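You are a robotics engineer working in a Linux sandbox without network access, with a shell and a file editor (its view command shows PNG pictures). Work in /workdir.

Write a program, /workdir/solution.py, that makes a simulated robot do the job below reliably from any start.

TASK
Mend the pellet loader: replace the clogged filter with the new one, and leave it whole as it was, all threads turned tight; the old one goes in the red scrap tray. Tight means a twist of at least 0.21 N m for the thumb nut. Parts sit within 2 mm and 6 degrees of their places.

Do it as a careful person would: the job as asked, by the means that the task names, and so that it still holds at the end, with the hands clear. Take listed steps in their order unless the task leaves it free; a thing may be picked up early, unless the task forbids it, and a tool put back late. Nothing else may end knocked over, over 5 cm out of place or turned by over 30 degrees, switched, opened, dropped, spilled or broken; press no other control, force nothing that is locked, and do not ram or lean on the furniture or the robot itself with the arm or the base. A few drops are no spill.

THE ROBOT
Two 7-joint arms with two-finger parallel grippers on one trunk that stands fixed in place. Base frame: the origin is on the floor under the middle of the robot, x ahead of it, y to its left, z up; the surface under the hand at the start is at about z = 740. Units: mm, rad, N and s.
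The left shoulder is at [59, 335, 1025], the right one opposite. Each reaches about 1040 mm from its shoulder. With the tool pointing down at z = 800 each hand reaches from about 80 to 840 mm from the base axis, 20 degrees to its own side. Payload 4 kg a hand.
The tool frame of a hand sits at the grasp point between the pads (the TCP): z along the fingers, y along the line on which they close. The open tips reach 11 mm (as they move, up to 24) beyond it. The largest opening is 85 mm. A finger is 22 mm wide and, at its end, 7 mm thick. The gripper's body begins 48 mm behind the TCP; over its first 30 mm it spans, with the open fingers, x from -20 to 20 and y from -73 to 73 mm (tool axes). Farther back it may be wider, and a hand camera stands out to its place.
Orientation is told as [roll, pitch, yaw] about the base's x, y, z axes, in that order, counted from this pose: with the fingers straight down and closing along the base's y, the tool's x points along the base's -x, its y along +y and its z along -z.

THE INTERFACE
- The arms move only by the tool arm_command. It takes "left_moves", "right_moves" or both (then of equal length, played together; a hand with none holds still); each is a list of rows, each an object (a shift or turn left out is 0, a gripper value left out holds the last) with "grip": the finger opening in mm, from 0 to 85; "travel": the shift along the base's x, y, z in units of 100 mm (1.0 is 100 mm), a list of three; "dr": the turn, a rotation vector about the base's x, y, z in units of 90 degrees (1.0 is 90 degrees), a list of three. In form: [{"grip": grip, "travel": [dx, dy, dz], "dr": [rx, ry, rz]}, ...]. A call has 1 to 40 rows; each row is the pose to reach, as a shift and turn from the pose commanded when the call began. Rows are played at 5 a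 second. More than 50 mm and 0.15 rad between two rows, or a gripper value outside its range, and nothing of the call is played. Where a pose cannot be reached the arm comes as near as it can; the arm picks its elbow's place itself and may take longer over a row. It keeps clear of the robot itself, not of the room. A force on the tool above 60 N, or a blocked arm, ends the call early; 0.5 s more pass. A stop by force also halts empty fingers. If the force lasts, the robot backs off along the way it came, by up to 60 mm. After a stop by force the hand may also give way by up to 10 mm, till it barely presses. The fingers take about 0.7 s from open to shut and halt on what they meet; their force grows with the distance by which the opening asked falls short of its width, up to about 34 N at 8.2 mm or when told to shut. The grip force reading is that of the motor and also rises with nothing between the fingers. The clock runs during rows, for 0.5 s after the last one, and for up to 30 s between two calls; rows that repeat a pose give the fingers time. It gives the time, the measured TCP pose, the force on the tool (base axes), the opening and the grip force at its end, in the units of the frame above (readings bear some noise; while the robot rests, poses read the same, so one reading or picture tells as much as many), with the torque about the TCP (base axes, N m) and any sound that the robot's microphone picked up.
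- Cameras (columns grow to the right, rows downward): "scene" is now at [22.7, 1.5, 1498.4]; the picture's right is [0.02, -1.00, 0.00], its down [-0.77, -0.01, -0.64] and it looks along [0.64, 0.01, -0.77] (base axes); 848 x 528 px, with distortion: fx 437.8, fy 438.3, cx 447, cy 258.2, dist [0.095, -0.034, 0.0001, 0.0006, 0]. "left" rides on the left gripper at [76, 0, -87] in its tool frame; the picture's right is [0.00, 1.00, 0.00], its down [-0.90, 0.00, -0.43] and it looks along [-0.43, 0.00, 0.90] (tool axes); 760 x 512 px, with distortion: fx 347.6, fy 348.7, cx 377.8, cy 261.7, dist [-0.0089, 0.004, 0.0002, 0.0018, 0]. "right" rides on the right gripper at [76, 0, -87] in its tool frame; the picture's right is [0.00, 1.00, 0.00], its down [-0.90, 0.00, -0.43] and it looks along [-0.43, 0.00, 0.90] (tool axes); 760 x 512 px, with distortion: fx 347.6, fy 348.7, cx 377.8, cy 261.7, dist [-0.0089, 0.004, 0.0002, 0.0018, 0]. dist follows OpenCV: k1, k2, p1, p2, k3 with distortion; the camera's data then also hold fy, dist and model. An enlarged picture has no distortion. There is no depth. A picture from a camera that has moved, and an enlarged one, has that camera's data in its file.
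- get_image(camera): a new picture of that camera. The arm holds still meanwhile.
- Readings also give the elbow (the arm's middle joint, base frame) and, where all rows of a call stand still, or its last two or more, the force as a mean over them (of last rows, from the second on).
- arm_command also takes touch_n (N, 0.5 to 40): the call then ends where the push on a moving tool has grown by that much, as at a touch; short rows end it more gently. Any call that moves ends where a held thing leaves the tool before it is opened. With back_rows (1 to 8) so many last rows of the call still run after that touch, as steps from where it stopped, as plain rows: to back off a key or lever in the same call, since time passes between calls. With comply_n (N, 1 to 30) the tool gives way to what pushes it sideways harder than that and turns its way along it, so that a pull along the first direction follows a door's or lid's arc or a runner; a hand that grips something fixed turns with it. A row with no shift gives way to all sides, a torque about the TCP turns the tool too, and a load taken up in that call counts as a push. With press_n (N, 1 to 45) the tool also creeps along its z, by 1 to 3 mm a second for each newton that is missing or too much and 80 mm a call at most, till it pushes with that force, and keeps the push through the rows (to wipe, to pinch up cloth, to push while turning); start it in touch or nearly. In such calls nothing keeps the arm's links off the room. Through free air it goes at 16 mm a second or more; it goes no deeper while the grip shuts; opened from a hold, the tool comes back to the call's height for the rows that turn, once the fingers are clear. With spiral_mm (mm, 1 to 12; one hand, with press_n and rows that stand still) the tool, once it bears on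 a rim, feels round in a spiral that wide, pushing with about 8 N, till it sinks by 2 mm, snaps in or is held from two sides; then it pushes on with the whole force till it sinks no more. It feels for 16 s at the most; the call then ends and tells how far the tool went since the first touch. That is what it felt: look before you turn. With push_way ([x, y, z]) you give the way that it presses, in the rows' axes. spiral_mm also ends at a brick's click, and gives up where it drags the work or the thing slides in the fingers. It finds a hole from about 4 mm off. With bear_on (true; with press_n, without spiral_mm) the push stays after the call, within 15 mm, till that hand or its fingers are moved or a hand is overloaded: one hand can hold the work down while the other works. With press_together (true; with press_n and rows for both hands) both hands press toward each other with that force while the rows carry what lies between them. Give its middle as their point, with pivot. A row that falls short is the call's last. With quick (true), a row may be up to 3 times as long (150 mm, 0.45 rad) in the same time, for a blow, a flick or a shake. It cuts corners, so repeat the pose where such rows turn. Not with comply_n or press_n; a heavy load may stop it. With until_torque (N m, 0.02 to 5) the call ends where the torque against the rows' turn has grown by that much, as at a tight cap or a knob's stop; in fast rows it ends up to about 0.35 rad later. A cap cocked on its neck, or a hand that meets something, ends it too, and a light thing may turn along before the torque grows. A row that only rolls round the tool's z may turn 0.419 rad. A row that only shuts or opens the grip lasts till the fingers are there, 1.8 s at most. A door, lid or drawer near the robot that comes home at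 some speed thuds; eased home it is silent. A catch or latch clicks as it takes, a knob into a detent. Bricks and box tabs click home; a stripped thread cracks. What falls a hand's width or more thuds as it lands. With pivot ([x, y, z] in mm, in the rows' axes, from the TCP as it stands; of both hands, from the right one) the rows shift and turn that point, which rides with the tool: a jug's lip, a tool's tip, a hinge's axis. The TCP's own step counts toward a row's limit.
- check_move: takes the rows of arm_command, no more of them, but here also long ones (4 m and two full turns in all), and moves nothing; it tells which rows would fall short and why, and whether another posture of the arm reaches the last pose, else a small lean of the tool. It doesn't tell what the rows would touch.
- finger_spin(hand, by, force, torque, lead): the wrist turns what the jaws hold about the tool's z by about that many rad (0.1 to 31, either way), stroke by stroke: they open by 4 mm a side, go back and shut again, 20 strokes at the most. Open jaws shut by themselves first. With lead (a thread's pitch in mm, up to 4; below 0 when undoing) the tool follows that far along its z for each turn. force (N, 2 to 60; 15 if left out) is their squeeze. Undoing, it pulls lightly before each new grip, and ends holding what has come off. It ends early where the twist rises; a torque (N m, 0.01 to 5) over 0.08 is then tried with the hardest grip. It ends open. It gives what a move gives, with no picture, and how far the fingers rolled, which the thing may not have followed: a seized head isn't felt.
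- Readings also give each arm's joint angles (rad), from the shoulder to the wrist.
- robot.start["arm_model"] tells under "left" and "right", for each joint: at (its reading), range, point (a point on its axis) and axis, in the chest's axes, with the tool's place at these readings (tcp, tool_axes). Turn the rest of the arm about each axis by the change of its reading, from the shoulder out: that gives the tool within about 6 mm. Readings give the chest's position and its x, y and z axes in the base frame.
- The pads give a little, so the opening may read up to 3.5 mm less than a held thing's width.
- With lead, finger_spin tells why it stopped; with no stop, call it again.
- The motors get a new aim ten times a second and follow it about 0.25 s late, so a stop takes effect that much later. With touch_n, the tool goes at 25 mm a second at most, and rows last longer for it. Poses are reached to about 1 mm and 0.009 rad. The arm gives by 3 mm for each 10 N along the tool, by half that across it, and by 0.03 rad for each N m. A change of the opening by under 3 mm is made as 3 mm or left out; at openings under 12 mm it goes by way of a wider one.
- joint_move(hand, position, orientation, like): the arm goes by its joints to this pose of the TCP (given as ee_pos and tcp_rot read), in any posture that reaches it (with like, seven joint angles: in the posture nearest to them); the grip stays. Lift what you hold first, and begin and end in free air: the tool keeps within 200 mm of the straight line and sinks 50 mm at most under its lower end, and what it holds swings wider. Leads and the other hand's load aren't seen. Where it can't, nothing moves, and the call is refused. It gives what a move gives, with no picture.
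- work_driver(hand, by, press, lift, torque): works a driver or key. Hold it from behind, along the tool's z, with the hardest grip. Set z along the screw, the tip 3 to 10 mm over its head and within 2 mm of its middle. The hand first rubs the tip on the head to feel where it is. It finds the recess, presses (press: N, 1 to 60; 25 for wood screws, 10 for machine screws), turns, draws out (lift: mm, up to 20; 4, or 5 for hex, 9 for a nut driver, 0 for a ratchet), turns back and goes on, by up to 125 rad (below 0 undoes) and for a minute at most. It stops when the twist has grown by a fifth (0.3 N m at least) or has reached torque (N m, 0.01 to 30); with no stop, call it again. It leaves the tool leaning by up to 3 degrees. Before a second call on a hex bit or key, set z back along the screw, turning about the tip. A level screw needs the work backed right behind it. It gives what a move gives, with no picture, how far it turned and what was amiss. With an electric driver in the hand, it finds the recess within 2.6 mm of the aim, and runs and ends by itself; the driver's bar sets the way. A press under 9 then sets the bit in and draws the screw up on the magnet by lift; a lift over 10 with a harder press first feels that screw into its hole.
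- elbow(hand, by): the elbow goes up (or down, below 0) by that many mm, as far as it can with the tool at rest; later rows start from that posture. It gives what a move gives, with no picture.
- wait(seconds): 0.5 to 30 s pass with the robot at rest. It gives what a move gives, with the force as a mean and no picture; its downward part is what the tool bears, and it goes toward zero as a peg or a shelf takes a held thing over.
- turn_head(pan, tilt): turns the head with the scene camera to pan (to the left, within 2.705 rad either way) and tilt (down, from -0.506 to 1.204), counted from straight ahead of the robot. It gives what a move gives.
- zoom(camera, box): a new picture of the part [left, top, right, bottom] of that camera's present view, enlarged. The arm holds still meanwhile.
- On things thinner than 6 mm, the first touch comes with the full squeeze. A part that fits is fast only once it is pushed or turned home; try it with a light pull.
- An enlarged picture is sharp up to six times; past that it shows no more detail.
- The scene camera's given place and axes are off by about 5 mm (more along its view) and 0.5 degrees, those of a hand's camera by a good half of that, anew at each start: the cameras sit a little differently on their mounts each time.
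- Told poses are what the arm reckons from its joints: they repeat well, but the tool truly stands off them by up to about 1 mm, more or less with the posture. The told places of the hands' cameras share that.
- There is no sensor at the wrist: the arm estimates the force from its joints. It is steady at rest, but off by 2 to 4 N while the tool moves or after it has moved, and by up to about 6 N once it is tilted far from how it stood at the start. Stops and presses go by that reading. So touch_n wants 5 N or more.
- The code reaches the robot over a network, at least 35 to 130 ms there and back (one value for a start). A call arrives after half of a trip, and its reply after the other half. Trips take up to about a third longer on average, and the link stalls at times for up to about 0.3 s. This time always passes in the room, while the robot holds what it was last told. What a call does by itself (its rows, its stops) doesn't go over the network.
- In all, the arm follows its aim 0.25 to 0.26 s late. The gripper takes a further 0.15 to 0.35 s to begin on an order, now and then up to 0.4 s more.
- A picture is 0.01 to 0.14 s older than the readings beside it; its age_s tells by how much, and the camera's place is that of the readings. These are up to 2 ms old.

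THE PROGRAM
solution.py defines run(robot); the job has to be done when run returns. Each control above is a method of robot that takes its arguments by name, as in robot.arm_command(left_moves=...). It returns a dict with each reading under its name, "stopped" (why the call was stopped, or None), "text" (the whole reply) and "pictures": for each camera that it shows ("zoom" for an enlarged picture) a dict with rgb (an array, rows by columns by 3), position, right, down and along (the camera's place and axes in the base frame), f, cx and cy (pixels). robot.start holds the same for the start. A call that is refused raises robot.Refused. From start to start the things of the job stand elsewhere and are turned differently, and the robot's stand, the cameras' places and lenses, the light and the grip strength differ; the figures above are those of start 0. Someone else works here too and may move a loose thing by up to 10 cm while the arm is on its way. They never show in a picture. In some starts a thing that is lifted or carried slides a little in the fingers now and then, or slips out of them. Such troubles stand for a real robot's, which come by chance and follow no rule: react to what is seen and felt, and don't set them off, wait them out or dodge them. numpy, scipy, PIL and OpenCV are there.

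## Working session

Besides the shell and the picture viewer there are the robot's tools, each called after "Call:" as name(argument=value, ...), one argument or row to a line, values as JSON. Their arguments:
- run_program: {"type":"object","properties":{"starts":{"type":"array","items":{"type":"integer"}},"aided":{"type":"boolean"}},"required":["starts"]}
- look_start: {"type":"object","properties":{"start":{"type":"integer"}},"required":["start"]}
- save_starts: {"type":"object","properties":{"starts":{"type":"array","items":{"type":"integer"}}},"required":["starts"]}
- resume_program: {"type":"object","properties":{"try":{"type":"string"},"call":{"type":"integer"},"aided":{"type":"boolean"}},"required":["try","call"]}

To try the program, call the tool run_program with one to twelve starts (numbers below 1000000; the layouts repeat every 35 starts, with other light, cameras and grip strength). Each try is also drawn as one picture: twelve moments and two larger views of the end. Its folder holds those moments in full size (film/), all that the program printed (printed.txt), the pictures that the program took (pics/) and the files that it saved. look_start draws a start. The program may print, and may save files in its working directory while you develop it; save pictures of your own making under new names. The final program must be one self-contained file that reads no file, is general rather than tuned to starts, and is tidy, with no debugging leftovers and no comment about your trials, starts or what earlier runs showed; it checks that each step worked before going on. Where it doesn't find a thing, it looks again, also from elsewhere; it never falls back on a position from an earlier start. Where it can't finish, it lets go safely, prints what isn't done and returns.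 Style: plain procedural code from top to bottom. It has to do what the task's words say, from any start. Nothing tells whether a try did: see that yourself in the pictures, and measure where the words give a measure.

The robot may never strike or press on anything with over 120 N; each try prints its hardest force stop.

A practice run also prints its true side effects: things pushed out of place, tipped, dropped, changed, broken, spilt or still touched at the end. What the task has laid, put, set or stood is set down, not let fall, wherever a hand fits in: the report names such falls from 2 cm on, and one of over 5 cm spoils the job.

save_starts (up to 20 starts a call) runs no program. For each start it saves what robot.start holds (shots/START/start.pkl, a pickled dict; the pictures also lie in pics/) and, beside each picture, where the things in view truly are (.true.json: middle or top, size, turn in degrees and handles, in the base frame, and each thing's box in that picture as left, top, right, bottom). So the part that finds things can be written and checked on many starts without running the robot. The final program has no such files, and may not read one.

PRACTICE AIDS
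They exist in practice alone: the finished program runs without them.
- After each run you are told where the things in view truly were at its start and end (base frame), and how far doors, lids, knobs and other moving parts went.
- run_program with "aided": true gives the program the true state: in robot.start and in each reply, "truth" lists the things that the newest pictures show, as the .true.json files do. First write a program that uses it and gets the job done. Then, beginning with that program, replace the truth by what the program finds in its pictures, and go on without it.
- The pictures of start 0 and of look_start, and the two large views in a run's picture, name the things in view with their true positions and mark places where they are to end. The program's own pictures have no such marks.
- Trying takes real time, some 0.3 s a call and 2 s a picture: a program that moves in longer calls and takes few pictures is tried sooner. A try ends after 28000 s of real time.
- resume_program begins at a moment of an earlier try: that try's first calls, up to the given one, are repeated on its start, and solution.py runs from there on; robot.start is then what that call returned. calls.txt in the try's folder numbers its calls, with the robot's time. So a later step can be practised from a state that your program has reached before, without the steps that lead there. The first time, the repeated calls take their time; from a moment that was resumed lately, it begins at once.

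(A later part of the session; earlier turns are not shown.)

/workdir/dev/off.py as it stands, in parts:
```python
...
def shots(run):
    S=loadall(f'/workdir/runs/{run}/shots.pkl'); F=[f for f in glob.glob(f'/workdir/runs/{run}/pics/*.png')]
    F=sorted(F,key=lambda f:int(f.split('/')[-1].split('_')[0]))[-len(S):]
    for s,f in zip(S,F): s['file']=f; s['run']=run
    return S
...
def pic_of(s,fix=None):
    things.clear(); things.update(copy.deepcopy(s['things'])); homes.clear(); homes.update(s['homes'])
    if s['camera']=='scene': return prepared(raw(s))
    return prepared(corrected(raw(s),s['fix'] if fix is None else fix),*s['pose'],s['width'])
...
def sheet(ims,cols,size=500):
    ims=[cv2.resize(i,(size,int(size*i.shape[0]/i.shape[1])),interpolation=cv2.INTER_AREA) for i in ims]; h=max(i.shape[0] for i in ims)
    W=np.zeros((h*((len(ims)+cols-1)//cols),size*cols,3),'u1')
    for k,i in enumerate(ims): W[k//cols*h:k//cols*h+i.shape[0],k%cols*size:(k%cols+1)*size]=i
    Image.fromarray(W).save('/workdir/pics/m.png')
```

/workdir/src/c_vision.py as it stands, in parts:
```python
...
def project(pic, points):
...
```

Call:
run_program(
  starts=[46,47,48,49,50,51,52,53,54,55,56,59],
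  aided=true,
)

```text
start 46: the program ran to its end; ended at 394 s after 233 calls; force stops 0; side effects: none; picture: runs/020_start46/film.png
truly, at the start (base frame, mm): new filter middle [747.0, -46.0, 776.0], turned 175.0 degrees; housing lid middle [673.0, 100.0, 851.0], turned -90.0 degrees; thumb nut middle [740.0, 100.0, 834.0], turned -90.0 degrees; thumb nut middle [620.0, 170.0, 834.0], turned -90.0 degrees; thumb nut middle [620.0, 31.0, 834.0], turned -90.0 degrees; red scrap tray top [618.0, -165.0, 744.0], turned 100.0 degrees; scrap tray middle [618.0, -165.0, 757.0], turned 100.0 degrees
truly, at the end (base frame, mm): new filter middle [647.0, -51.0, 768.0], turned -97.0 degrees; filter cover middle [650.0, 279.0, 755.0], turned -90.0 degrees; housing lid middle [432.0, 100.0, 771.0], turned -90.0 degrees; thumb nut middle [729.0, 240.0, 749.0], turned -126.0 degrees; thumb nut middle [556.0, 185.0, 749.0], turned -151.0 degrees; thumb nut middle [558.0, 6.0, 749.0], turned 5.0 degrees; clogged filter middle [618.0, -165.0, 780.0], turned -109.0 degrees; red scrap tray top [618.0, -165.0, 744.0], turned 100.0 degrees; scrap tray middle [618.0, -165.0, 757.0], turned 100.0 degrees
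remove nut 2: dropped
remove nut 3: dropped
install new filter: dropped
install new filter: the new filter is nowhere to be seen
install new filter: the new filter is nowhere to be seen
install new filter: the new filter is nowhere to be seen
install new filter: debug abort
install new filter: debug abort
Not done (giving up): install new filter, install cover, install lid, fasten nut 1, fasten nut 2, fasten nut 3

start 47: the program ran to its end; ended at 391 s after 189 calls; force stops 0; side effects: none; picture: runs/020_start47/film.png
truly, at the start (base frame, mm): new filter middle [582.0, 196.0, 776.0], turned 74.0 degrees; housing lid middle [723.0, 150.0, 851.0], turned -90.0 degrees; thumb nut middle [790.0, 150.0, 834.0], turned -90.0 degrees; thumb nut middle [670.0, 220.0, 834.0], turned -90.0 degrees; thumb nut middle [670.0, 81.0, 834.0], turned -90.0 degrees; red scrap tray top [750.0, -180.0, 744.0], turned -90.0 degrees
truly, at the end (base frame, mm): new filter middle [582.0, 196.0, 776.0], turned 74.0 degrees; housing lid middle [695.0, 153.0, 864.0], turned -96.0 degrees; thumb nut middle [729.0, 310.0, 749.0], turned -102.0 degrees; thumb nut middle [643.0, 280.0, 749.0], turned 0.0 degrees; thumb nut middle [581.0, 40.0, 749.0], turned -104.0 degrees; red scrap tray top [750.0, -180.0, 744.0], turned -90.0 degrees
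remove nut 2: dropped
remove lid: the lid slipped out of the fingers
remove lid: the lid is nowhere to be seen
remove lid: the lid is nowhere to be seen
remove lid: the lid is nowhere to be seen
remove lid: debug abort
remove lid: debug abort
Not done (giving up): remove lid, remove cover, scrap old filter, install new filter, install cover, install lid, fasten nut 1, fasten nut 2, fasten nut 3

start 48: the program ran to its end; ended at 681 s after 441 calls; force stops 0; side effects: none; picture: runs/020_start48/film.png
truly, at the start (base frame, mm): new filter middle [696.0, -62.0, 776.0], turned -112.0 degrees; housing lid middle [673.0, 100.0, 851.0], turned -90.0 degrees; thumb nut middle [740.0, 100.0, 834.0], turned -90.0 degrees; thumb nut middle [620.0, 169.0, 834.0], turned -90.0 degrees; thumb nut middle [620.0, 31.0, 834.0], turned -90.0 degrees; red scrap tray top [700.0, -230.0, 744.0], turned -90.0 degrees
truly, at the end (base frame, mm): housing lid middle [673.0, 100.0, 851.0], turned -90.0 degrees; thumb nut middle [740.0, 100.0, 834.0], turned -71.0 degrees; thumb nut middle [620.0, 169.0, 834.0], turned -73.0 degrees; thumb nut middle [620.0, 31.0, 834.0], turned -39.0 degrees; clogged filter middle [698.0, -235.0, 780.0], turned -118.0 degrees; red scrap tray top [700.0, -230.0, 744.0], turned -90.0 degrees
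remove nut 2: dropped
install cover: the cover has shifted in the fingers
fasten nut 2: the nut 2 has shifted in the fingers
fasten nut 2: dropped
fasten nut 3: the nut 3 slipped out of the fingers
The new filter is in, the loader is closed and tight, and the clogged filter is in the tray.

start 49: the program ran to its end; ended at 437 s after 263 calls; force stops 0; side effects: none; picture: runs/020_start49/film.png
truly, at the start (base frame, mm): new filter middle [714.0, -60.0, 776.0], turned 164.0 degrees; housing lid middle [673.0, 100.0, 851.0], turned -90.0 degrees; thumb nut middle [740.0, 100.0, 834.0], turned -90.0 degrees; thumb nut middle [620.0, 169.0, 834.0], turned -90.0 degrees; thumb nut middle [620.0, 31.0, 834.0], turned -90.0 degrees; red scrap tray top [700.0, -230.0, 744.0], turned -90.0 degrees
truly, at the end (base frame, mm): new filter middle [660.0, 99.0, 790.0], turned -155.0 degrees; filter cover middle [655.0, 194.0, 757.0], turned 112.0 degrees; housing lid middle [432.0, 119.0, 771.0], turned -90.0 degrees; thumb nut middle [730.0, 240.0, 749.0], turned -121.0 degrees; thumb nut middle [569.0, 191.0, 749.0], turned -26.0 degrees; thumb nut middle [544.0, 19.0, 749.0], turned -93.0 degrees; clogged filter middle [699.0, -230.0, 780.0], turned -118.0 degrees; red scrap tray top [700.0, -230.0, 744.0], turned -90.0 degrees
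remove nut 2: dropped
remove nut 3: dropped
install cover: dropped
install cover: the cover is nowhere to be seen
install cover: the cover is nowhere to be seen
install cover: the cover is nowhere to be seen
install cover: debug abort
install cover: debug abort
Not done (giving up): install cover, install lid, fasten nut 1, fasten nut 2, fasten nut 3

start 50: the program ran to its end; ended at 538 s after 293 calls; force stops 0; side effects: none; picture: runs/020_start50/film.png
truly, at the start (base frame, mm): new filter middle [607.0, -86.0, 776.0], turned 168.0 degrees; housing lid middle [673.0, 100.0, 851.0], turned -90.0 degrees; thumb nut middle [740.0, 100.0, 834.0], turned -90.0 degrees; thumb nut middle [620.0, 170.0, 834.0], turned -90.0 degrees; thumb nut middle [620.0, 31.0, 834.0], turned -90.0 degrees; red scrap tray top [700.0, -230.0, 744.0], turned -90.0 degrees
truly, at the end (base frame, mm): new filter middle [659.0, 100.0, 790.0], turned -174.0 degrees; housing lid middle [628.0, 102.0, 868.0], turned -87.0 degrees; thumb nut middle [733.0, 196.0, 749.0], turned -67.0 degrees; thumb nut middle [530.0, 210.0, 749.0], turned 177.0 degrees; thumb nut middle [553.0, 162.0, 749.0], turned -70.0 degrees; clogged filter middle [703.0, -235.0, 780.0], turned -117.0 degrees; red scrap tray top [700.0, -230.0, 744.0], turned -90.0 degrees
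remove nut 1: dropped
remove nut 3: dropped
remove lid: dropped
install cover: dropped
install lid: dropped
install lid: the lid is nowhere to be seen
install lid: the lid is nowhere to be seen
install lid: the lid is nowhere to be seen
install lid: debug abort
install lid: debug abort
Not done (giving up): install lid, fasten nut 1, fasten nut 2, fasten nut 3

start 51: the program ran to its end; ended at 610 s after 378 calls; force stops 0; side effects: none; picture: runs/020_start51/film.png
truly, at the start (base frame, mm): new filter middle [514.0, 40.0, 776.0], turned 3.0 degrees; housing lid middle [673.0, 0.0, 851.0], turned -90.0 degrees; thumb nut middle [740.0, 0.0, 834.0], turned -90.0 degrees; thumb nut middle [620.0, 70.0, 834.0], turned -90.0 degrees; thumb nut middle [620.0, -69.0, 834.0], turned -90.0 degrees; red scrap tray top [559.0, -279.0, 744.0], turned 24.0 degrees; scrap tray middle [559.0, -279.0, 757.0], turned 24.0 degrees
truly, at the end (base frame, mm): housing lid middle [673.0, 0.0, 851.0], turned -90.0 degrees; thumb nut middle [740.0, 0.0, 834.0], turned -87.0 degrees; thumb nut middle [620.0, 70.0, 834.0], turned 100.0 degrees; thumb nut middle [620.0, -69.0, 834.0], turned -162.0 degrees; clogged filter middle [560.0, -279.0, 780.0], turned -113.0 degrees; red scrap tray top [559.0, -279.0, 744.0], turned 24.0 degrees; scrap tray middle [559.0, -279.0, 757.0], turned 24.0 degrees
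remove cover: dropped
install cover: dropped
The new filter is in, the loader is closed and tight, and the clogged filter is in the tray.

start 52: the program ran to its end; ended at 512 s after 334 calls; force stops 0; side effects: none; picture: runs/020_start52/film.png
truly, at the start (base frame, mm): new filter middle [576.0, -106.0, 776.0], turned 154.0 degrees; housing lid middle [673.0, 100.0, 851.0], turned -90.0 degrees; thumb nut middle [740.0, 100.0, 834.0], turned -90.0 degrees; thumb nut middle [620.0, 170.0, 834.0], turned -90.0 degrees; thumb nut middle [620.0, 31.0, 834.0], turned -90.0 degrees; red scrap tray top [729.0, -81.0, 744.0], turned 34.0 degrees
truly, at the end (base frame, mm): new filter middle [660.0, 100.0, 790.0], turned 177.0 degrees; filter cover middle [491.0, 120.0, 755.0], turned -90.0 degrees; housing lid middle [625.0, 322.0, 771.0], turned -91.0 degrees; thumb nut middle [731.0, 241.0, 749.0], turned -83.0 degrees; thumb nut middle [530.0, 210.0, 749.0], turned -138.0 degrees; thumb nut middle [519.0, 30.0, 749.0], turned -177.0 degrees; clogged filter middle [736.0, -78.0, 780.0], turned -106.0 degrees; red scrap tray top [729.0, -81.0, 744.0], turned 34.0 degrees
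remove nut 1: dropped
remove lid: dropped
install new filter: dropped
install new filter: the new filter could not be gripped
install new filter: the new filter could not be gripped
install new filter: the new filter could not be gripped
install new filter: debug abort
install new filter: debug abort
Not done (giving up): install new filter, install cover, install lid, fasten nut 1, fasten nut 2, fasten nut 3

start 53: the program ran to its end; ended at 400 s after 242 calls; force stops 0; side effects: clogged filter was let fall 4 cm into its place; picture: runs/020_start53/film.png
truly, at the start (base frame, mm): new filter middle [529.0, 30.0, 776.0], turned -172.0 degrees; housing lid middle [673.0, 150.0, 851.0], turned -90.0 degrees; thumb nut middle [740.0, 150.0, 834.0], turned -90.0 degrees; thumb nut middle [620.0, 220.0, 834.0], turned -90.0 degrees; thumb nut middle [620.0, 81.0, 834.0], turned -90.0 degrees; red scrap tray top [700.0, -180.0, 744.0], turned -90.0 degrees
truly, at the end (base frame, mm): new filter middle [500.0, 91.0, 768.0], turned -85.0 degrees; filter cover middle [491.0, 149.0, 755.0], turned -90.0 degrees; housing lid middle [622.0, 400.0, 771.0], turned -90.0 degrees; thumb nut middle [730.0, 290.0, 749.0], turned -91.0 degrees; thumb nut middle [530.0, 260.0, 749.0], turned 70.0 degrees; thumb nut middle [622.0, 36.0, 749.0], turned 97.0 degrees; clogged filter middle [717.0, -178.0, 780.0], turned -107.0 degrees; red scrap tray top [700.0, -180.0, 744.0], turned -90.0 degrees
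remove nut 3: dropped
scrap old filter: dropped
install new filter: dropped
install new filter: the new filter is nowhere to be seen
install new filter: the new filter is nowhere to be seen
install new filter: the new filter is nowhere to be seen
install new filter: debug abort
install new filter: debug abort
Not done (giving up): install new filter, install cover, install lid, fasten nut 1, fasten nut 2, fasten nut 3

start 54: the program ran to its end; ended at 830 s after 391 calls; force stops 0; side effects: lf clogged was dropped, not set down; clogged filter was let fall 6 cm into its place; picture: runs/020_start54/film.png
truly, at the start (base frame, mm): new filter middle [541.0, -29.0, 776.0], turned 180.0 degrees; housing lid middle [673.0, 0.0, 851.0], turned -90.0 degrees; thumb nut middle [740.0, 0.0, 834.0], turned -90.0 degrees; thumb nut middle [620.0, 70.0, 834.0], turned -90.0 degrees; thumb nut middle [620.0, -69.0, 834.0], turned -90.0 degrees; red scrap tray top [638.0, -268.0, 744.0], turned -106.0 degrees
truly, at the end (base frame, mm): new filter middle [541.0, -29.0, 776.0], turned 180.0 degrees; filter cover middle [451.0, 50.0, 755.0], turned -90.0 degrees; housing lid middle [614.0, 201.0, 771.0], turned -87.0 degrees; thumb nut middle [709.0, 150.0, 749.0], turned -54.0 degrees; thumb nut middle [530.0, 110.0, 749.0], turned -148.0 degrees; thumb nut middle [540.0, -140.0, 749.0], turned -152.0 degrees; clogged filter middle [660.0, 0.0, 790.0], turned -91.0 degrees; red scrap tray top [638.0, -268.0, 744.0], turned -106.0 degrees; scrap tray middle [638.0, -268.0, 757.0], turned -106.0 degrees
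remove lid: dropped
scrap old filter: dropped
scrap old filter: the old filter could not be gripped
scrap old filter: the old filter could not be gripped
scrap old filter: the old filter could not be gripped
scrap old filter: debug abort
scrap old filter: debug abort
Not done (giving up): scrap old filter, install new filter, install cover, install lid, fasten nut 1, fasten nut 2, fasten nut 3

start 55: the program ran to its end; ended at 534 s after 315 calls; force stops 0; side effects: lf nut1 on the floor; lf clogged was dropped, not set down; clogged filter was let fall 8 cm into its place; picture: runs/020_start55/film.png
truly, at the start (base frame, mm): new filter middle [700.0, -66.0, 776.0], turned 18.0 degrees; housing lid middle [673.0, 100.0, 851.0], turned -90.0 degrees; thumb nut middle [740.0, 100.0, 834.0], turned -90.0 degrees; thumb nut middle [620.0, 169.0, 834.0], turned -90.0 degrees; thumb nut middle [620.0, 31.0, 834.0], turned -90.0 degrees; red scrap tray top [700.0, -230.0, 744.0], turned -90.0 degrees
truly, at the end (base frame, mm): housing lid middle [673.0, 100.0, 851.0], turned -90.0 degrees; thumb nut middle [740.0, 100.0, 834.0], turned -99.0 degrees; thumb nut middle [531.0, -10.0, 749.0], turned 40.0 degrees; clogged filter middle [705.0, -211.0, 780.0], turned -119.0 degrees; red scrap tray top [700.0, -230.0, 744.0], turned -90.0 degrees
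remove lid: dropped
scrap old filter: dropped
fasten nut 2: dropped
fasten nut 2: the nut 2 is nowhere to be seen
fasten nut 2: there is no way to get the fingers round the nut 2
fasten nut 2: there is no way to get the fingers round the nut 2
fasten nut 2: debug abort
fasten nut 2: debug abort
Not done (giving up): fasten nut 2, fasten nut 3

start 56: the program ran to its end; ended at 791 s after 443 calls; force stops 0; side effects: none; picture: runs/020_start56/film.png
truly, at the start (base frame, mm): new filter middle [479.0, 11.0, 776.0], turned -70.0 degrees; housing lid middle [673.0, 200.0, 851.0], turned -90.0 degrees; thumb nut middle [740.0, 200.0, 834.0], turned -90.0 degrees; thumb nut middle [620.0, 269.0, 834.0], turned -90.0 degrees; thumb nut middle [620.0, 131.0, 834.0], turned -90.0 degrees; red scrap tray top [700.0, -130.0, 744.0], turned -90.0 degrees
truly, at the end (base frame, mm): housing lid middle [674.0, 200.0, 851.0], turned -90.0 degrees; thumb nut middle [740.0, 200.0, 834.0], turned -84.0 degrees; thumb nut middle [620.0, 269.0, 834.0], turned -159.0 degrees; thumb nut middle [706.0, 57.0, 755.0], turned -79.0 degrees; clogged filter middle [701.0, -130.0, 780.0], turned -114.0 degrees; red scrap tray top [700.0, -130.0, 744.0], turned -90.0 degrees
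remove nut 1: dropped
remove nut 2: dropped
remove nut 3: dropped
remove nut 3: the nut 3 is nowhere to be seen
fasten nut 1: dropped
fasten nut 3: the nut 3 is nowhere to be seen
fasten nut 3: the nut 3 is nowhere to be seen
fasten nut 3: the nut 3 is nowhere to be seen
fasten nut 3: the nut 3 is nowhere to be seen
fasten nut 3: debug abort
fasten nut 3: debug abort
Not done (giving up): fasten nut 3

start 59: the program ran to its end; ended at 444 s after 204 calls; force stops 0; side effects: none; picture: runs/020_start59/film.png
truly, at the start (base frame, mm): new filter middle [490.0, -61.0, 776.0], turned 42.0 degrees; housing lid middle [673.0, 0.0, 851.0], turned -90.0 degrees; thumb nut middle [740.0, 0.0, 834.0], turned -90.0 degrees; thumb nut middle [620.0, 69.0, 834.0], turned -90.0 degrees; thumb nut middle [620.0, -69.0, 834.0], turned -90.0 degrees; red scrap tray top [631.0, -215.0, 744.0], turned -89.0 degrees; scrap tray middle [631.0, -215.0, 757.0], turned -89.0 degrees
truly, at the end (base frame, mm): new filter middle [490.0, -61.0, 776.0], turned 42.0 degrees; filter cover middle [660.0, 0.0, 833.0], turned -90.0 degrees; housing lid middle [612.0, 93.0, 828.0], turned -101.0 degrees; thumb nut middle [710.0, 150.0, 749.0], turned -74.0 degrees; thumb nut middle [590.0, -117.0, 755.0], turned -35.0 degrees; thumb nut middle [510.0, 50.0, 749.0], turned -133.0 degrees; clogged filter middle [660.0, 0.0, 790.0], turned -90.0 degrees; red scrap tray top [631.0, -215.0, 744.0], turned -89.0 degrees; scrap tray middle [631.0, -215.0, 757.0], turned -89.0 degrees
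remove nut 2: dropped
remove nut 2: the nut 2 is nowhere to be seen
remove lid: dropped
remove lid: the lid is nowhere to be seen
remove lid: the lid is nowhere to be seen
remove lid: the lid is nowhere to be seen
remove lid: debug abort
remove lid: debug abort
Not done (giving up): remove lid, remove cover, scrap old filter, install new filter, install cover, install lid, fasten nut 1, fasten nut 2, fasten nut 3
```

```bash
cd /workdir; python3 dev/summ.py 020 | grep "==\|DROP\|LANDED\|TEXT\|NOTICE\|hold" | grep -v "^{" | cut -c1-190 | sed 's/the commanded pose is now the measured one//'
```

```text
== 020_start46
  40.3 #18 NOTICE new filter [764.82 -45.73 740.  ] [746.  -45.7 740. ] 0.834
 159.8 #88 TEXT ['heard: thud'] [590.84 182.16 860.1    1.43  -0.  ] [0.2 0.1 0.4] 38.1
 159.8 #88 DROP nut 2 [597.41 179.47 847.11] r 99.396
 161.9 #92 LANDED nut 2 ([556.0, 185.0, 749.0], [740.0, 758.0], 'tilt', 180, 'moved', 42)
 230.2 #122 DROP nut 3 [561.87   5.85 776.05] r 135.582
 232.3 #126 LANDED nut 3 ([558.0, 6.0, 749.0], [740.0, 758.0], 'tilt', 0, 'moved', 4)
 325.5 #184 DROP new filter [702.29  28.15 832.02] r 85.047
 327.5 #188 LANDED new filter ([647.0, -51.0, 768.0], [735.0, 801.0], 'tilt', 90, 'moved', 97)
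== 020_start47
 166.3 #94 TEXT ['heard: thud'] [641.94 282.99 838.4    0.63   0.01] [2.7 0.1 0.3] 37.4
 166.3 #94 DROP nut 2 [645.31 277.89 824.04] r 143.997
 168.2 #98 LANDED nut 2 ([643.0, 280.0, 749.0], [740.0, 758.0], 'tilt', 0, 'moved', 3)
 246.8 #144 TEXT ['stopped in row 5 (left hand): the held thing left the tool; '] [653.19 212.42 912.4   -0.27   0.01] [2.  0.1 0.2] 0.0
== 020_start48
 171.3 #98 DROP nut 2 [605.21 177.53 847.07] r 95.129
 173.2 #102 LANDED nut 2 ([575.0, 209.0, 749.0], [740.0, 758.0], 'tilt', 180, 'moved', 44)
 320.4 #192 hold new filter [ 1.66 -0.13 -2.74] [ 0.   -0.03  0.03] [(0.45), (0.79)] [662.96  99.99 840.27]
 339.9 #207 hold cover [-0.02  0.2  -6.64] [ 0.    0.   -0.01] [(0.26), (0.68)] [660.94 100.68 836.16]
 465.1 #294 hold nut 2 [-5.2   0.98 -7.04] [0.   0.05 0.01] [(0.41), (0.7)] [619.51 174.59 837.46]
 488.0 #311 TEXT ['heard: thud'] [620.48 169.53 857.    -1.05   0.01] [ 0.6  2.  -1. ] 38.1
 488.0 #311 DROP nut 2 [621.25 169.9  845.  ] r 79.949
 489.9 #315 LANDED nut 2 ([584.0, 216.0, 749.0], [740.0, 758.0], 'tilt', 0, 'moved', 59)
 575.9 #369 TEXT ['heard: thud', 'stopped in row 8 (left hand): the held thing left the tool; '] [604.92  -5.59 859.     0.38   0.01] [ 0.3 -0.6 -2.
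== 020_start49
  39.6 #18 NOTICE new filter [727.16 -57.13 740.  ] [712.01 -60.63 740.  ] 0.585
 160.0 #87 TEXT ['heard: thud'] [570.93 191.32 850.2    0.87   0.01] [ 1.  -0.2  0.3] 37.4
 160.0 #87 DROP nut 2 [576.81 189.14 840.92] r 120.868
 162.0 #91 LANDED nut 2 ([569.0, 191.0, 749.0], [740.0, 758.0], 'tilt', 0, 'moved', 8)
 220.9 #122 DROP nut 3 [572.37   9.75 837.05] r 125.209
 222.8 #126 LANDED nut 3 ([544.0, 19.0, 749.0], [740.0, 758.0], 'tilt', 180, 'moved', 30)
 331.9 #199 DROP cover [651.01 239.31 804.05] r 139.190
 333.9 #203 LANDED cover ([655.0, 194.0, 757.0], [721.0, 794.0], 'tilt', 137, 'moved', 45)
== 020_start50
 115.7 #64 TEXT ['heard: thud'] [733.21 205.38 806.41   0.03   0.16] [ 0.3  0.5 -1. ] 37.6
 115.7 #64 DROP nut 1 [733.54 186.77 827.47] r 114.129
 117.8 #68 LANDED nut 1 ([733.0, 196.0, 749.0], [740.0, 758.0], 'tilt', 0, 'moved', 9)
 250.0 #139 DROP nut 3 [553.96   0.3  824.03] r 145.195
 252.0 #143 LANDED nut 3 ([553.0, 162.0, 749.0], [740.0, 758.0], 'tilt', 180, 'moved', 162)
 269.7 #155 DROP lid [439.51  51.63 800.07] r 225.581
 271.6 #159 LANDED lid ([448.0, 49.0, 771.0], [740.0, 803.0], 'tilt', 0, 'moved', 9)
 360.5 #216 DROP cover [659.94  99.55 843.  ] r 0.000
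 362.4 #220 LANDED cover ([660.0, 100.0, 833.0], [818.0, 847.0], 'tilt', 0, 'moved', 0)
 394.9 #246 DROP lid [625.34  91.67 859.14] r 35.486
 396.9 #250 LANDED lid ([628.0, 102.0, 868.0], [801.0, 936.0], 'tilt', 23, 'moved', 11)
== 020_start51
 277.6 #154 DROP cover [652.17 184.06 776.09] r 183.503
 279.5 #158 LANDED cover ([644.0, 192.0, 755.0], [740.0, 769.0], 'tilt', 0, 'moved', 11)
 351.0 #206 TEXT ['heard: thud'] [651.34 106.12 870.6   -0.38   0.  ] [ 1.4  0.1 -1.5] 30.4
 351.0 #206 DROP cover [650.28 122.92 832.07] r 122.601
 353.0 #210 LANDED cover ([629.0, 149.0, 755.0], [740.0, 769.0], 'tilt', 0, 'moved', 34)
== 020_start52
 112.2 #64 DROP nut 1 [730.09 242.12 776.06] r 156.525
 114.1 #68 LANDED nut 1 ([731.0, 241.0, 749.0], [740.0, 758.0], 'tilt', 0, 'moved', 1)
 253.8 #154 DROP lid [617.85 313.65 776.55] r 215.707
 255.6 #158 LANDED lid ([625.0, 322.0, 771.0], [740.0, 803.0], 'tilt', 0, 'moved', 11)
 323.4 #201 DROP new filter [660.09 102.12 843.  ] r 0.000
 325.3 #205 LANDED new filter ([660.0, 100.0, 790.0], [754.0, 826.0], 'tilt', 0, 'moved', 2)
== 020_start53
 244.8 #132 TEXT ['heard: thud'] [624.25  32.14 849.8    0.78  -0.01] [-1.4  0.3 -0.3] 37.1
 244.8 #132 DROP nut 3 [624.44  37.21 836.99] r 116.886
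 246.8 #136 LANDED nut 3 ([622.0, 36.0, 749.0], [740.0, 758.0], 'tilt', 0, 'moved', 3)
 313.5 #176 DROP old filter [ 716.25 -178.75  786.  ] r 332.218
 316.3 #180 LANDED old filter ([717.0, -178.0, 780.0], [744.0, 816.0], 'tilt', 0, 'moved', 1)
 338.5 #194 TEXT ['heard: thud'] [576.1   72.28 903.8   -0.46  -0.  ] [-1.5 -0.2 -1.2] 63.2
 338.5 #194 DROP new filter [564.24  61.43 847.04] r 129.345
 340.5 #198 LANDED new filter ([500.0, 91.0, 768.0], [729.0, 807.0], 'tilt', 90, 'moved', 71)
== 020_start54
 283.0 #156 TEXT ['heard: thud'] [604.12 203.02 875.28  -0.5    0.1 ] [ 1.3 -0.4  2.4] 42.2
 283.0 #156 DROP lid [609.01 184.81 831.95] r 192.197
 285.0 #160 LANDED lid ([614.0, 201.0, 771.0], [740.0, 803.0], 'tilt', 0, 'moved', 17)
 326.5 #185 DROP old filter [659.38  -0.6  832.14] r 0.259
 328.5 #189 LANDED old filter ([660.0, 0.0, 790.0], [754.0, 826.0], 'tilt', 0, 'moved', 1)
== 020_start55
 276.3 #152 TEXT ['heard: thud'] [467.01  99.16 884.3   -0.37   0.01] [-0.8  1.2  1.4] 42.4
 276.3 #152 DROP lid [487.24  99.23 832.07] r 172.920
 278.4 #156 LANDED lid ([498.0, 97.0, 771.0], [740.0, 803.0], 'tilt', 0, 'moved', 11)
 326.8 #182 DROP old filter [ 696.48 -216.51  824.  ] r 317.933
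 328.9 #186 LANDED old filter ([705.0, -211.0, 780.0], [744.0, 816.0], 'tilt', 0, 'moved', 10)
 486.9 #290 TEXT ['heard: thud'] [619.64 168.33 860.5   -1.05   0.01] [-1.4 -0.1  1.4] 37.6
 486.9 #290 DROP nut 2 [609.05 173.35 847.03] r 89.938
 489.0 #292 TEXT ['heard: thud, thud'] [620.26 168.2  890.7   -1.05   0.01] [-1.8  2.4  1. ] 37.6
 489.0 #294 LANDED nut 2 ([740.0, 100.0, 834.0], [825.0, 843.0], 'tilt', 0, 'moved', 150)
== 020_start56
 107.6 #54 DROP nut 1 [732.3  306.42 776.  ] r 127.779
 109.5 #58 LANDED nut 1 ([732.0, 308.0, 749.0], [740.0, 758.0], 'tilt', 0, 'moved', 2)
 170.9 #96 DROP nut 2 [529.71 311.27 776.  ] r 170.294
 172.9 #100 LANDED nut 2 ([531.0, 311.0, 749.0], [740.0, 758.0], 'tilt', 0, 'moved', 1)
 230.1 #132 TEXT ['heard: thud'] [586.82 131.96 860.3    1.24  -0.  ] [-0.3  0.7  0.3] 38.2
 230.1 #132 DROP nut 3 [591.78 132.07 846.99] r 96.962
 232.0 #136 LANDED nut 3 ([706.0, 57.0, 755.0], [736.0, 774.0], 'tilt', 90, 'moved', 137)
 420.7 #252 DROP nut 1 [739.64 201.03 845.  ] r 79.932
 422.6 #256 LANDED nut 1 ([740.0, 200.0, 841.0], [832.0, 850.0], 'tilt', 0, 'moved', 1)
 439.6 #269 hold nut 1 [3.46 1.19 6.17] [-0.   -0.05  0.  ] [(0.36), (0.79)] [733.95 342.74 782.07]
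== 020_start59
 177.6 #98 TEXT ['heard: thud'] [554.76  99.95 791.8    0.23   0.  ] [-0.3  0.5  0.6] 37.9
 177.6 #98 DROP nut 2 [560.12  97.09 820.91] r 138.336
 179.6 #102 LANDED nut 2 ([543.0, 88.0, 755.0], [735.0, 775.0], 'tilt', 90, 'moved', 19)
 291.0 #156 DROP lid [618.82  63.4  859.15] r 74.707
 292.9 #160 LANDED lid ([612.0, 93.0, 828.0], [730.0, 927.0], 'tilt', 39, 'moved', 30)
```

```bash
cd /workdir
cat > dev/t9.py <<'E'
exec(open('/workdir/dev/off.py').read())
TN={"nut": "thumb nut", "lid": "housing lid", "cover": "filter cover", "old filter": "clogged filter","new filter":"new filter"}
ims=[]
for r,n,kind in ((46,92,'nut'),(46,188,'new filter'),(47,144,'lid'),(49,126,'nut'),(49,203,'cover'),(50,250,'lid'),(53,198,'new filter'),(56,136,'nut'),(59,102,'nut'),(59,160,'lid'),(50,143,'nut'),(48,102,'nut')):
    S=[s for s in shots(f'020_start{r}') if s['n']>n and s['camera']=='left']
    for s in S:
        T=[t for t in s['truth'] if t['name']==TN[kind] and t.get('tilt',0)>10]
        if T: break
    p=pic_of(s); t=T[0]; print(r,s['n'],t)
    u=project(p,t['centre']).astype(int); h={'nut':45,'lid':170}.get(kind,80); im=(255*(p['rgb']/255.)**.6).astype('u1'); x=np.clip(u[0]-h,0,760-2*h); y=np.clip(u[1]-h,0,512-2*h)
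    ims.append(cv2.resize(im[y:y+2*h,x:x+2*h],(400,400),interpolation=cv2.INTER_CUBIC))
sheet(ims,4,400)
E
python3 dev/t9.py | cut -c1-200
```

```text
46 96 {'name': 'thumb nut', 'centre': [556.0, 185.0, 749.0], 'size': [30.0, 30.0, 18.0], 'yaw': -151.0, 'tilt': 180, 'foot_top_z': [740.0, 758.0]}
46 192 {'name': 'new filter', 'centre': [647.0, -51.0, 768.0], 'size': [56.0, 56.0, 72.0], 'yaw': -97.0, 'tilt': 90, 'foot_top_z': [735.0, 801.0]}
47 148 {'name': 'housing lid', 'centre': [695.0, 153.0, 864.0], 'size': [174.0, 162.0, 63.0], 'yaw': -96.0, 'tilt': 12, 'foot_top_z': [809.0, 919.0]}
49 131 {'name': 'thumb nut', 'centre': [544.0, 19.0, 749.0], 'size': [30.0, 30.0, 18.0], 'yaw': -93.0, 'tilt': 180, 'foot_top_z': [740.0, 758.0]}
49 208 {'name': 'filter cover', 'centre': [655.0, 194.0, 757.0], 'size': [56.0, 56.0, 30.0], 'yaw': 112.0, 'tilt': 137, 'foot_top_z': [721.0, 794.0]}
50 252 {'name': 'housing lid', 'centre': [628.0, 102.0, 868.0], 'size': [174.0, 162.0, 63.0], 'yaw': -87.0, 'tilt': 23, 'foot_top_z': [801.0, 936.0]}
53 201 {'name': 'new filter', 'centre': [500.0, 91.0, 768.0], 'size': [56.0, 56.0, 72.0], 'yaw': -85.0, 'tilt': 90, 'foot_top_z': [729.0, 807.0]}
56 140 {'name': 'thumb nut', 'centre': [706.0, 57.0, 755.0], 'size': [30.0, 30.0, 18.0], 'yaw': -79.0, 'tilt': 90, 'foot_top_z': [736.0, 774.0]}
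59 107 {'name': 'thumb nut', 'centre': [543.0, 88.0, 755.0], 'size': [30.0, 30.0, 18.0], 'yaw': -54.0, 'tilt': 90, 'foot_top_z': [735.0, 775.0]}
59 163 {'name': 'housing lid', 'centre': [612.0, 93.0, 828.0], 'size': [174.0, 162.0, 63.0], 'yaw': -101.0, 'tilt': 39, 'foot_top_z': [730.0, 927.0]}
50 148 {'name': 'thumb nut', 'centre': [553.0, 162.0, 749.0], 'size': [30.0, 30.0, 18.0], 'yaw': -70.0, 'tilt': 180, 'foot_top_z': [740.0, 758.0]}
48 106 {'name': 'thumb nut', 'centre': [575.0, 209.0, 749.0], 'size': [30.0, 30.0, 18.0], 'yaw': -8.0, 'tilt': 180, 'foot_top_z': [740.0, 758.0]}
```

View /workdir/pics/m.png

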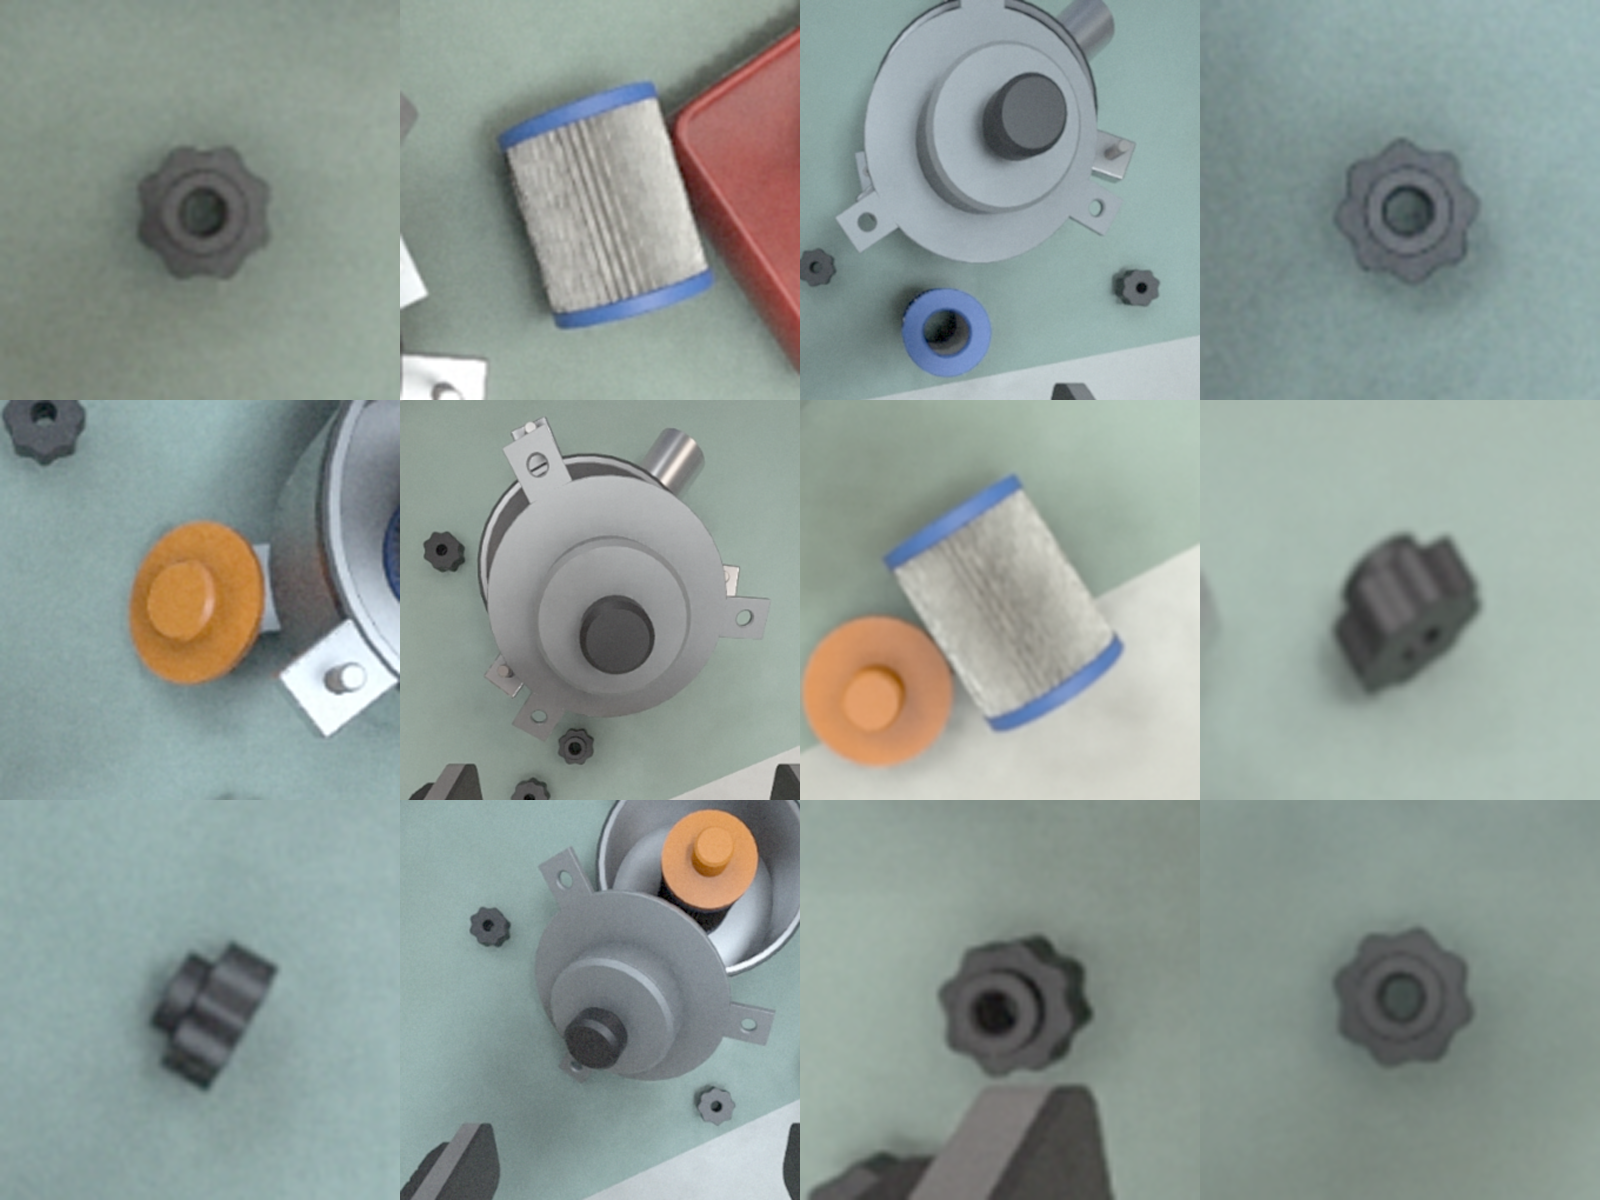

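```bash
cd /workdir && ls && wc -l src/*
```

```text
dev
pics
runs
shots
solution.py
src
src_019
start0
tab.py
  118 src/a_head.py
  172 src/b_motion.py
  259 src/c_vision.py
  174 src/d_look.py
  493 src/e_task.py
 1216 total
```

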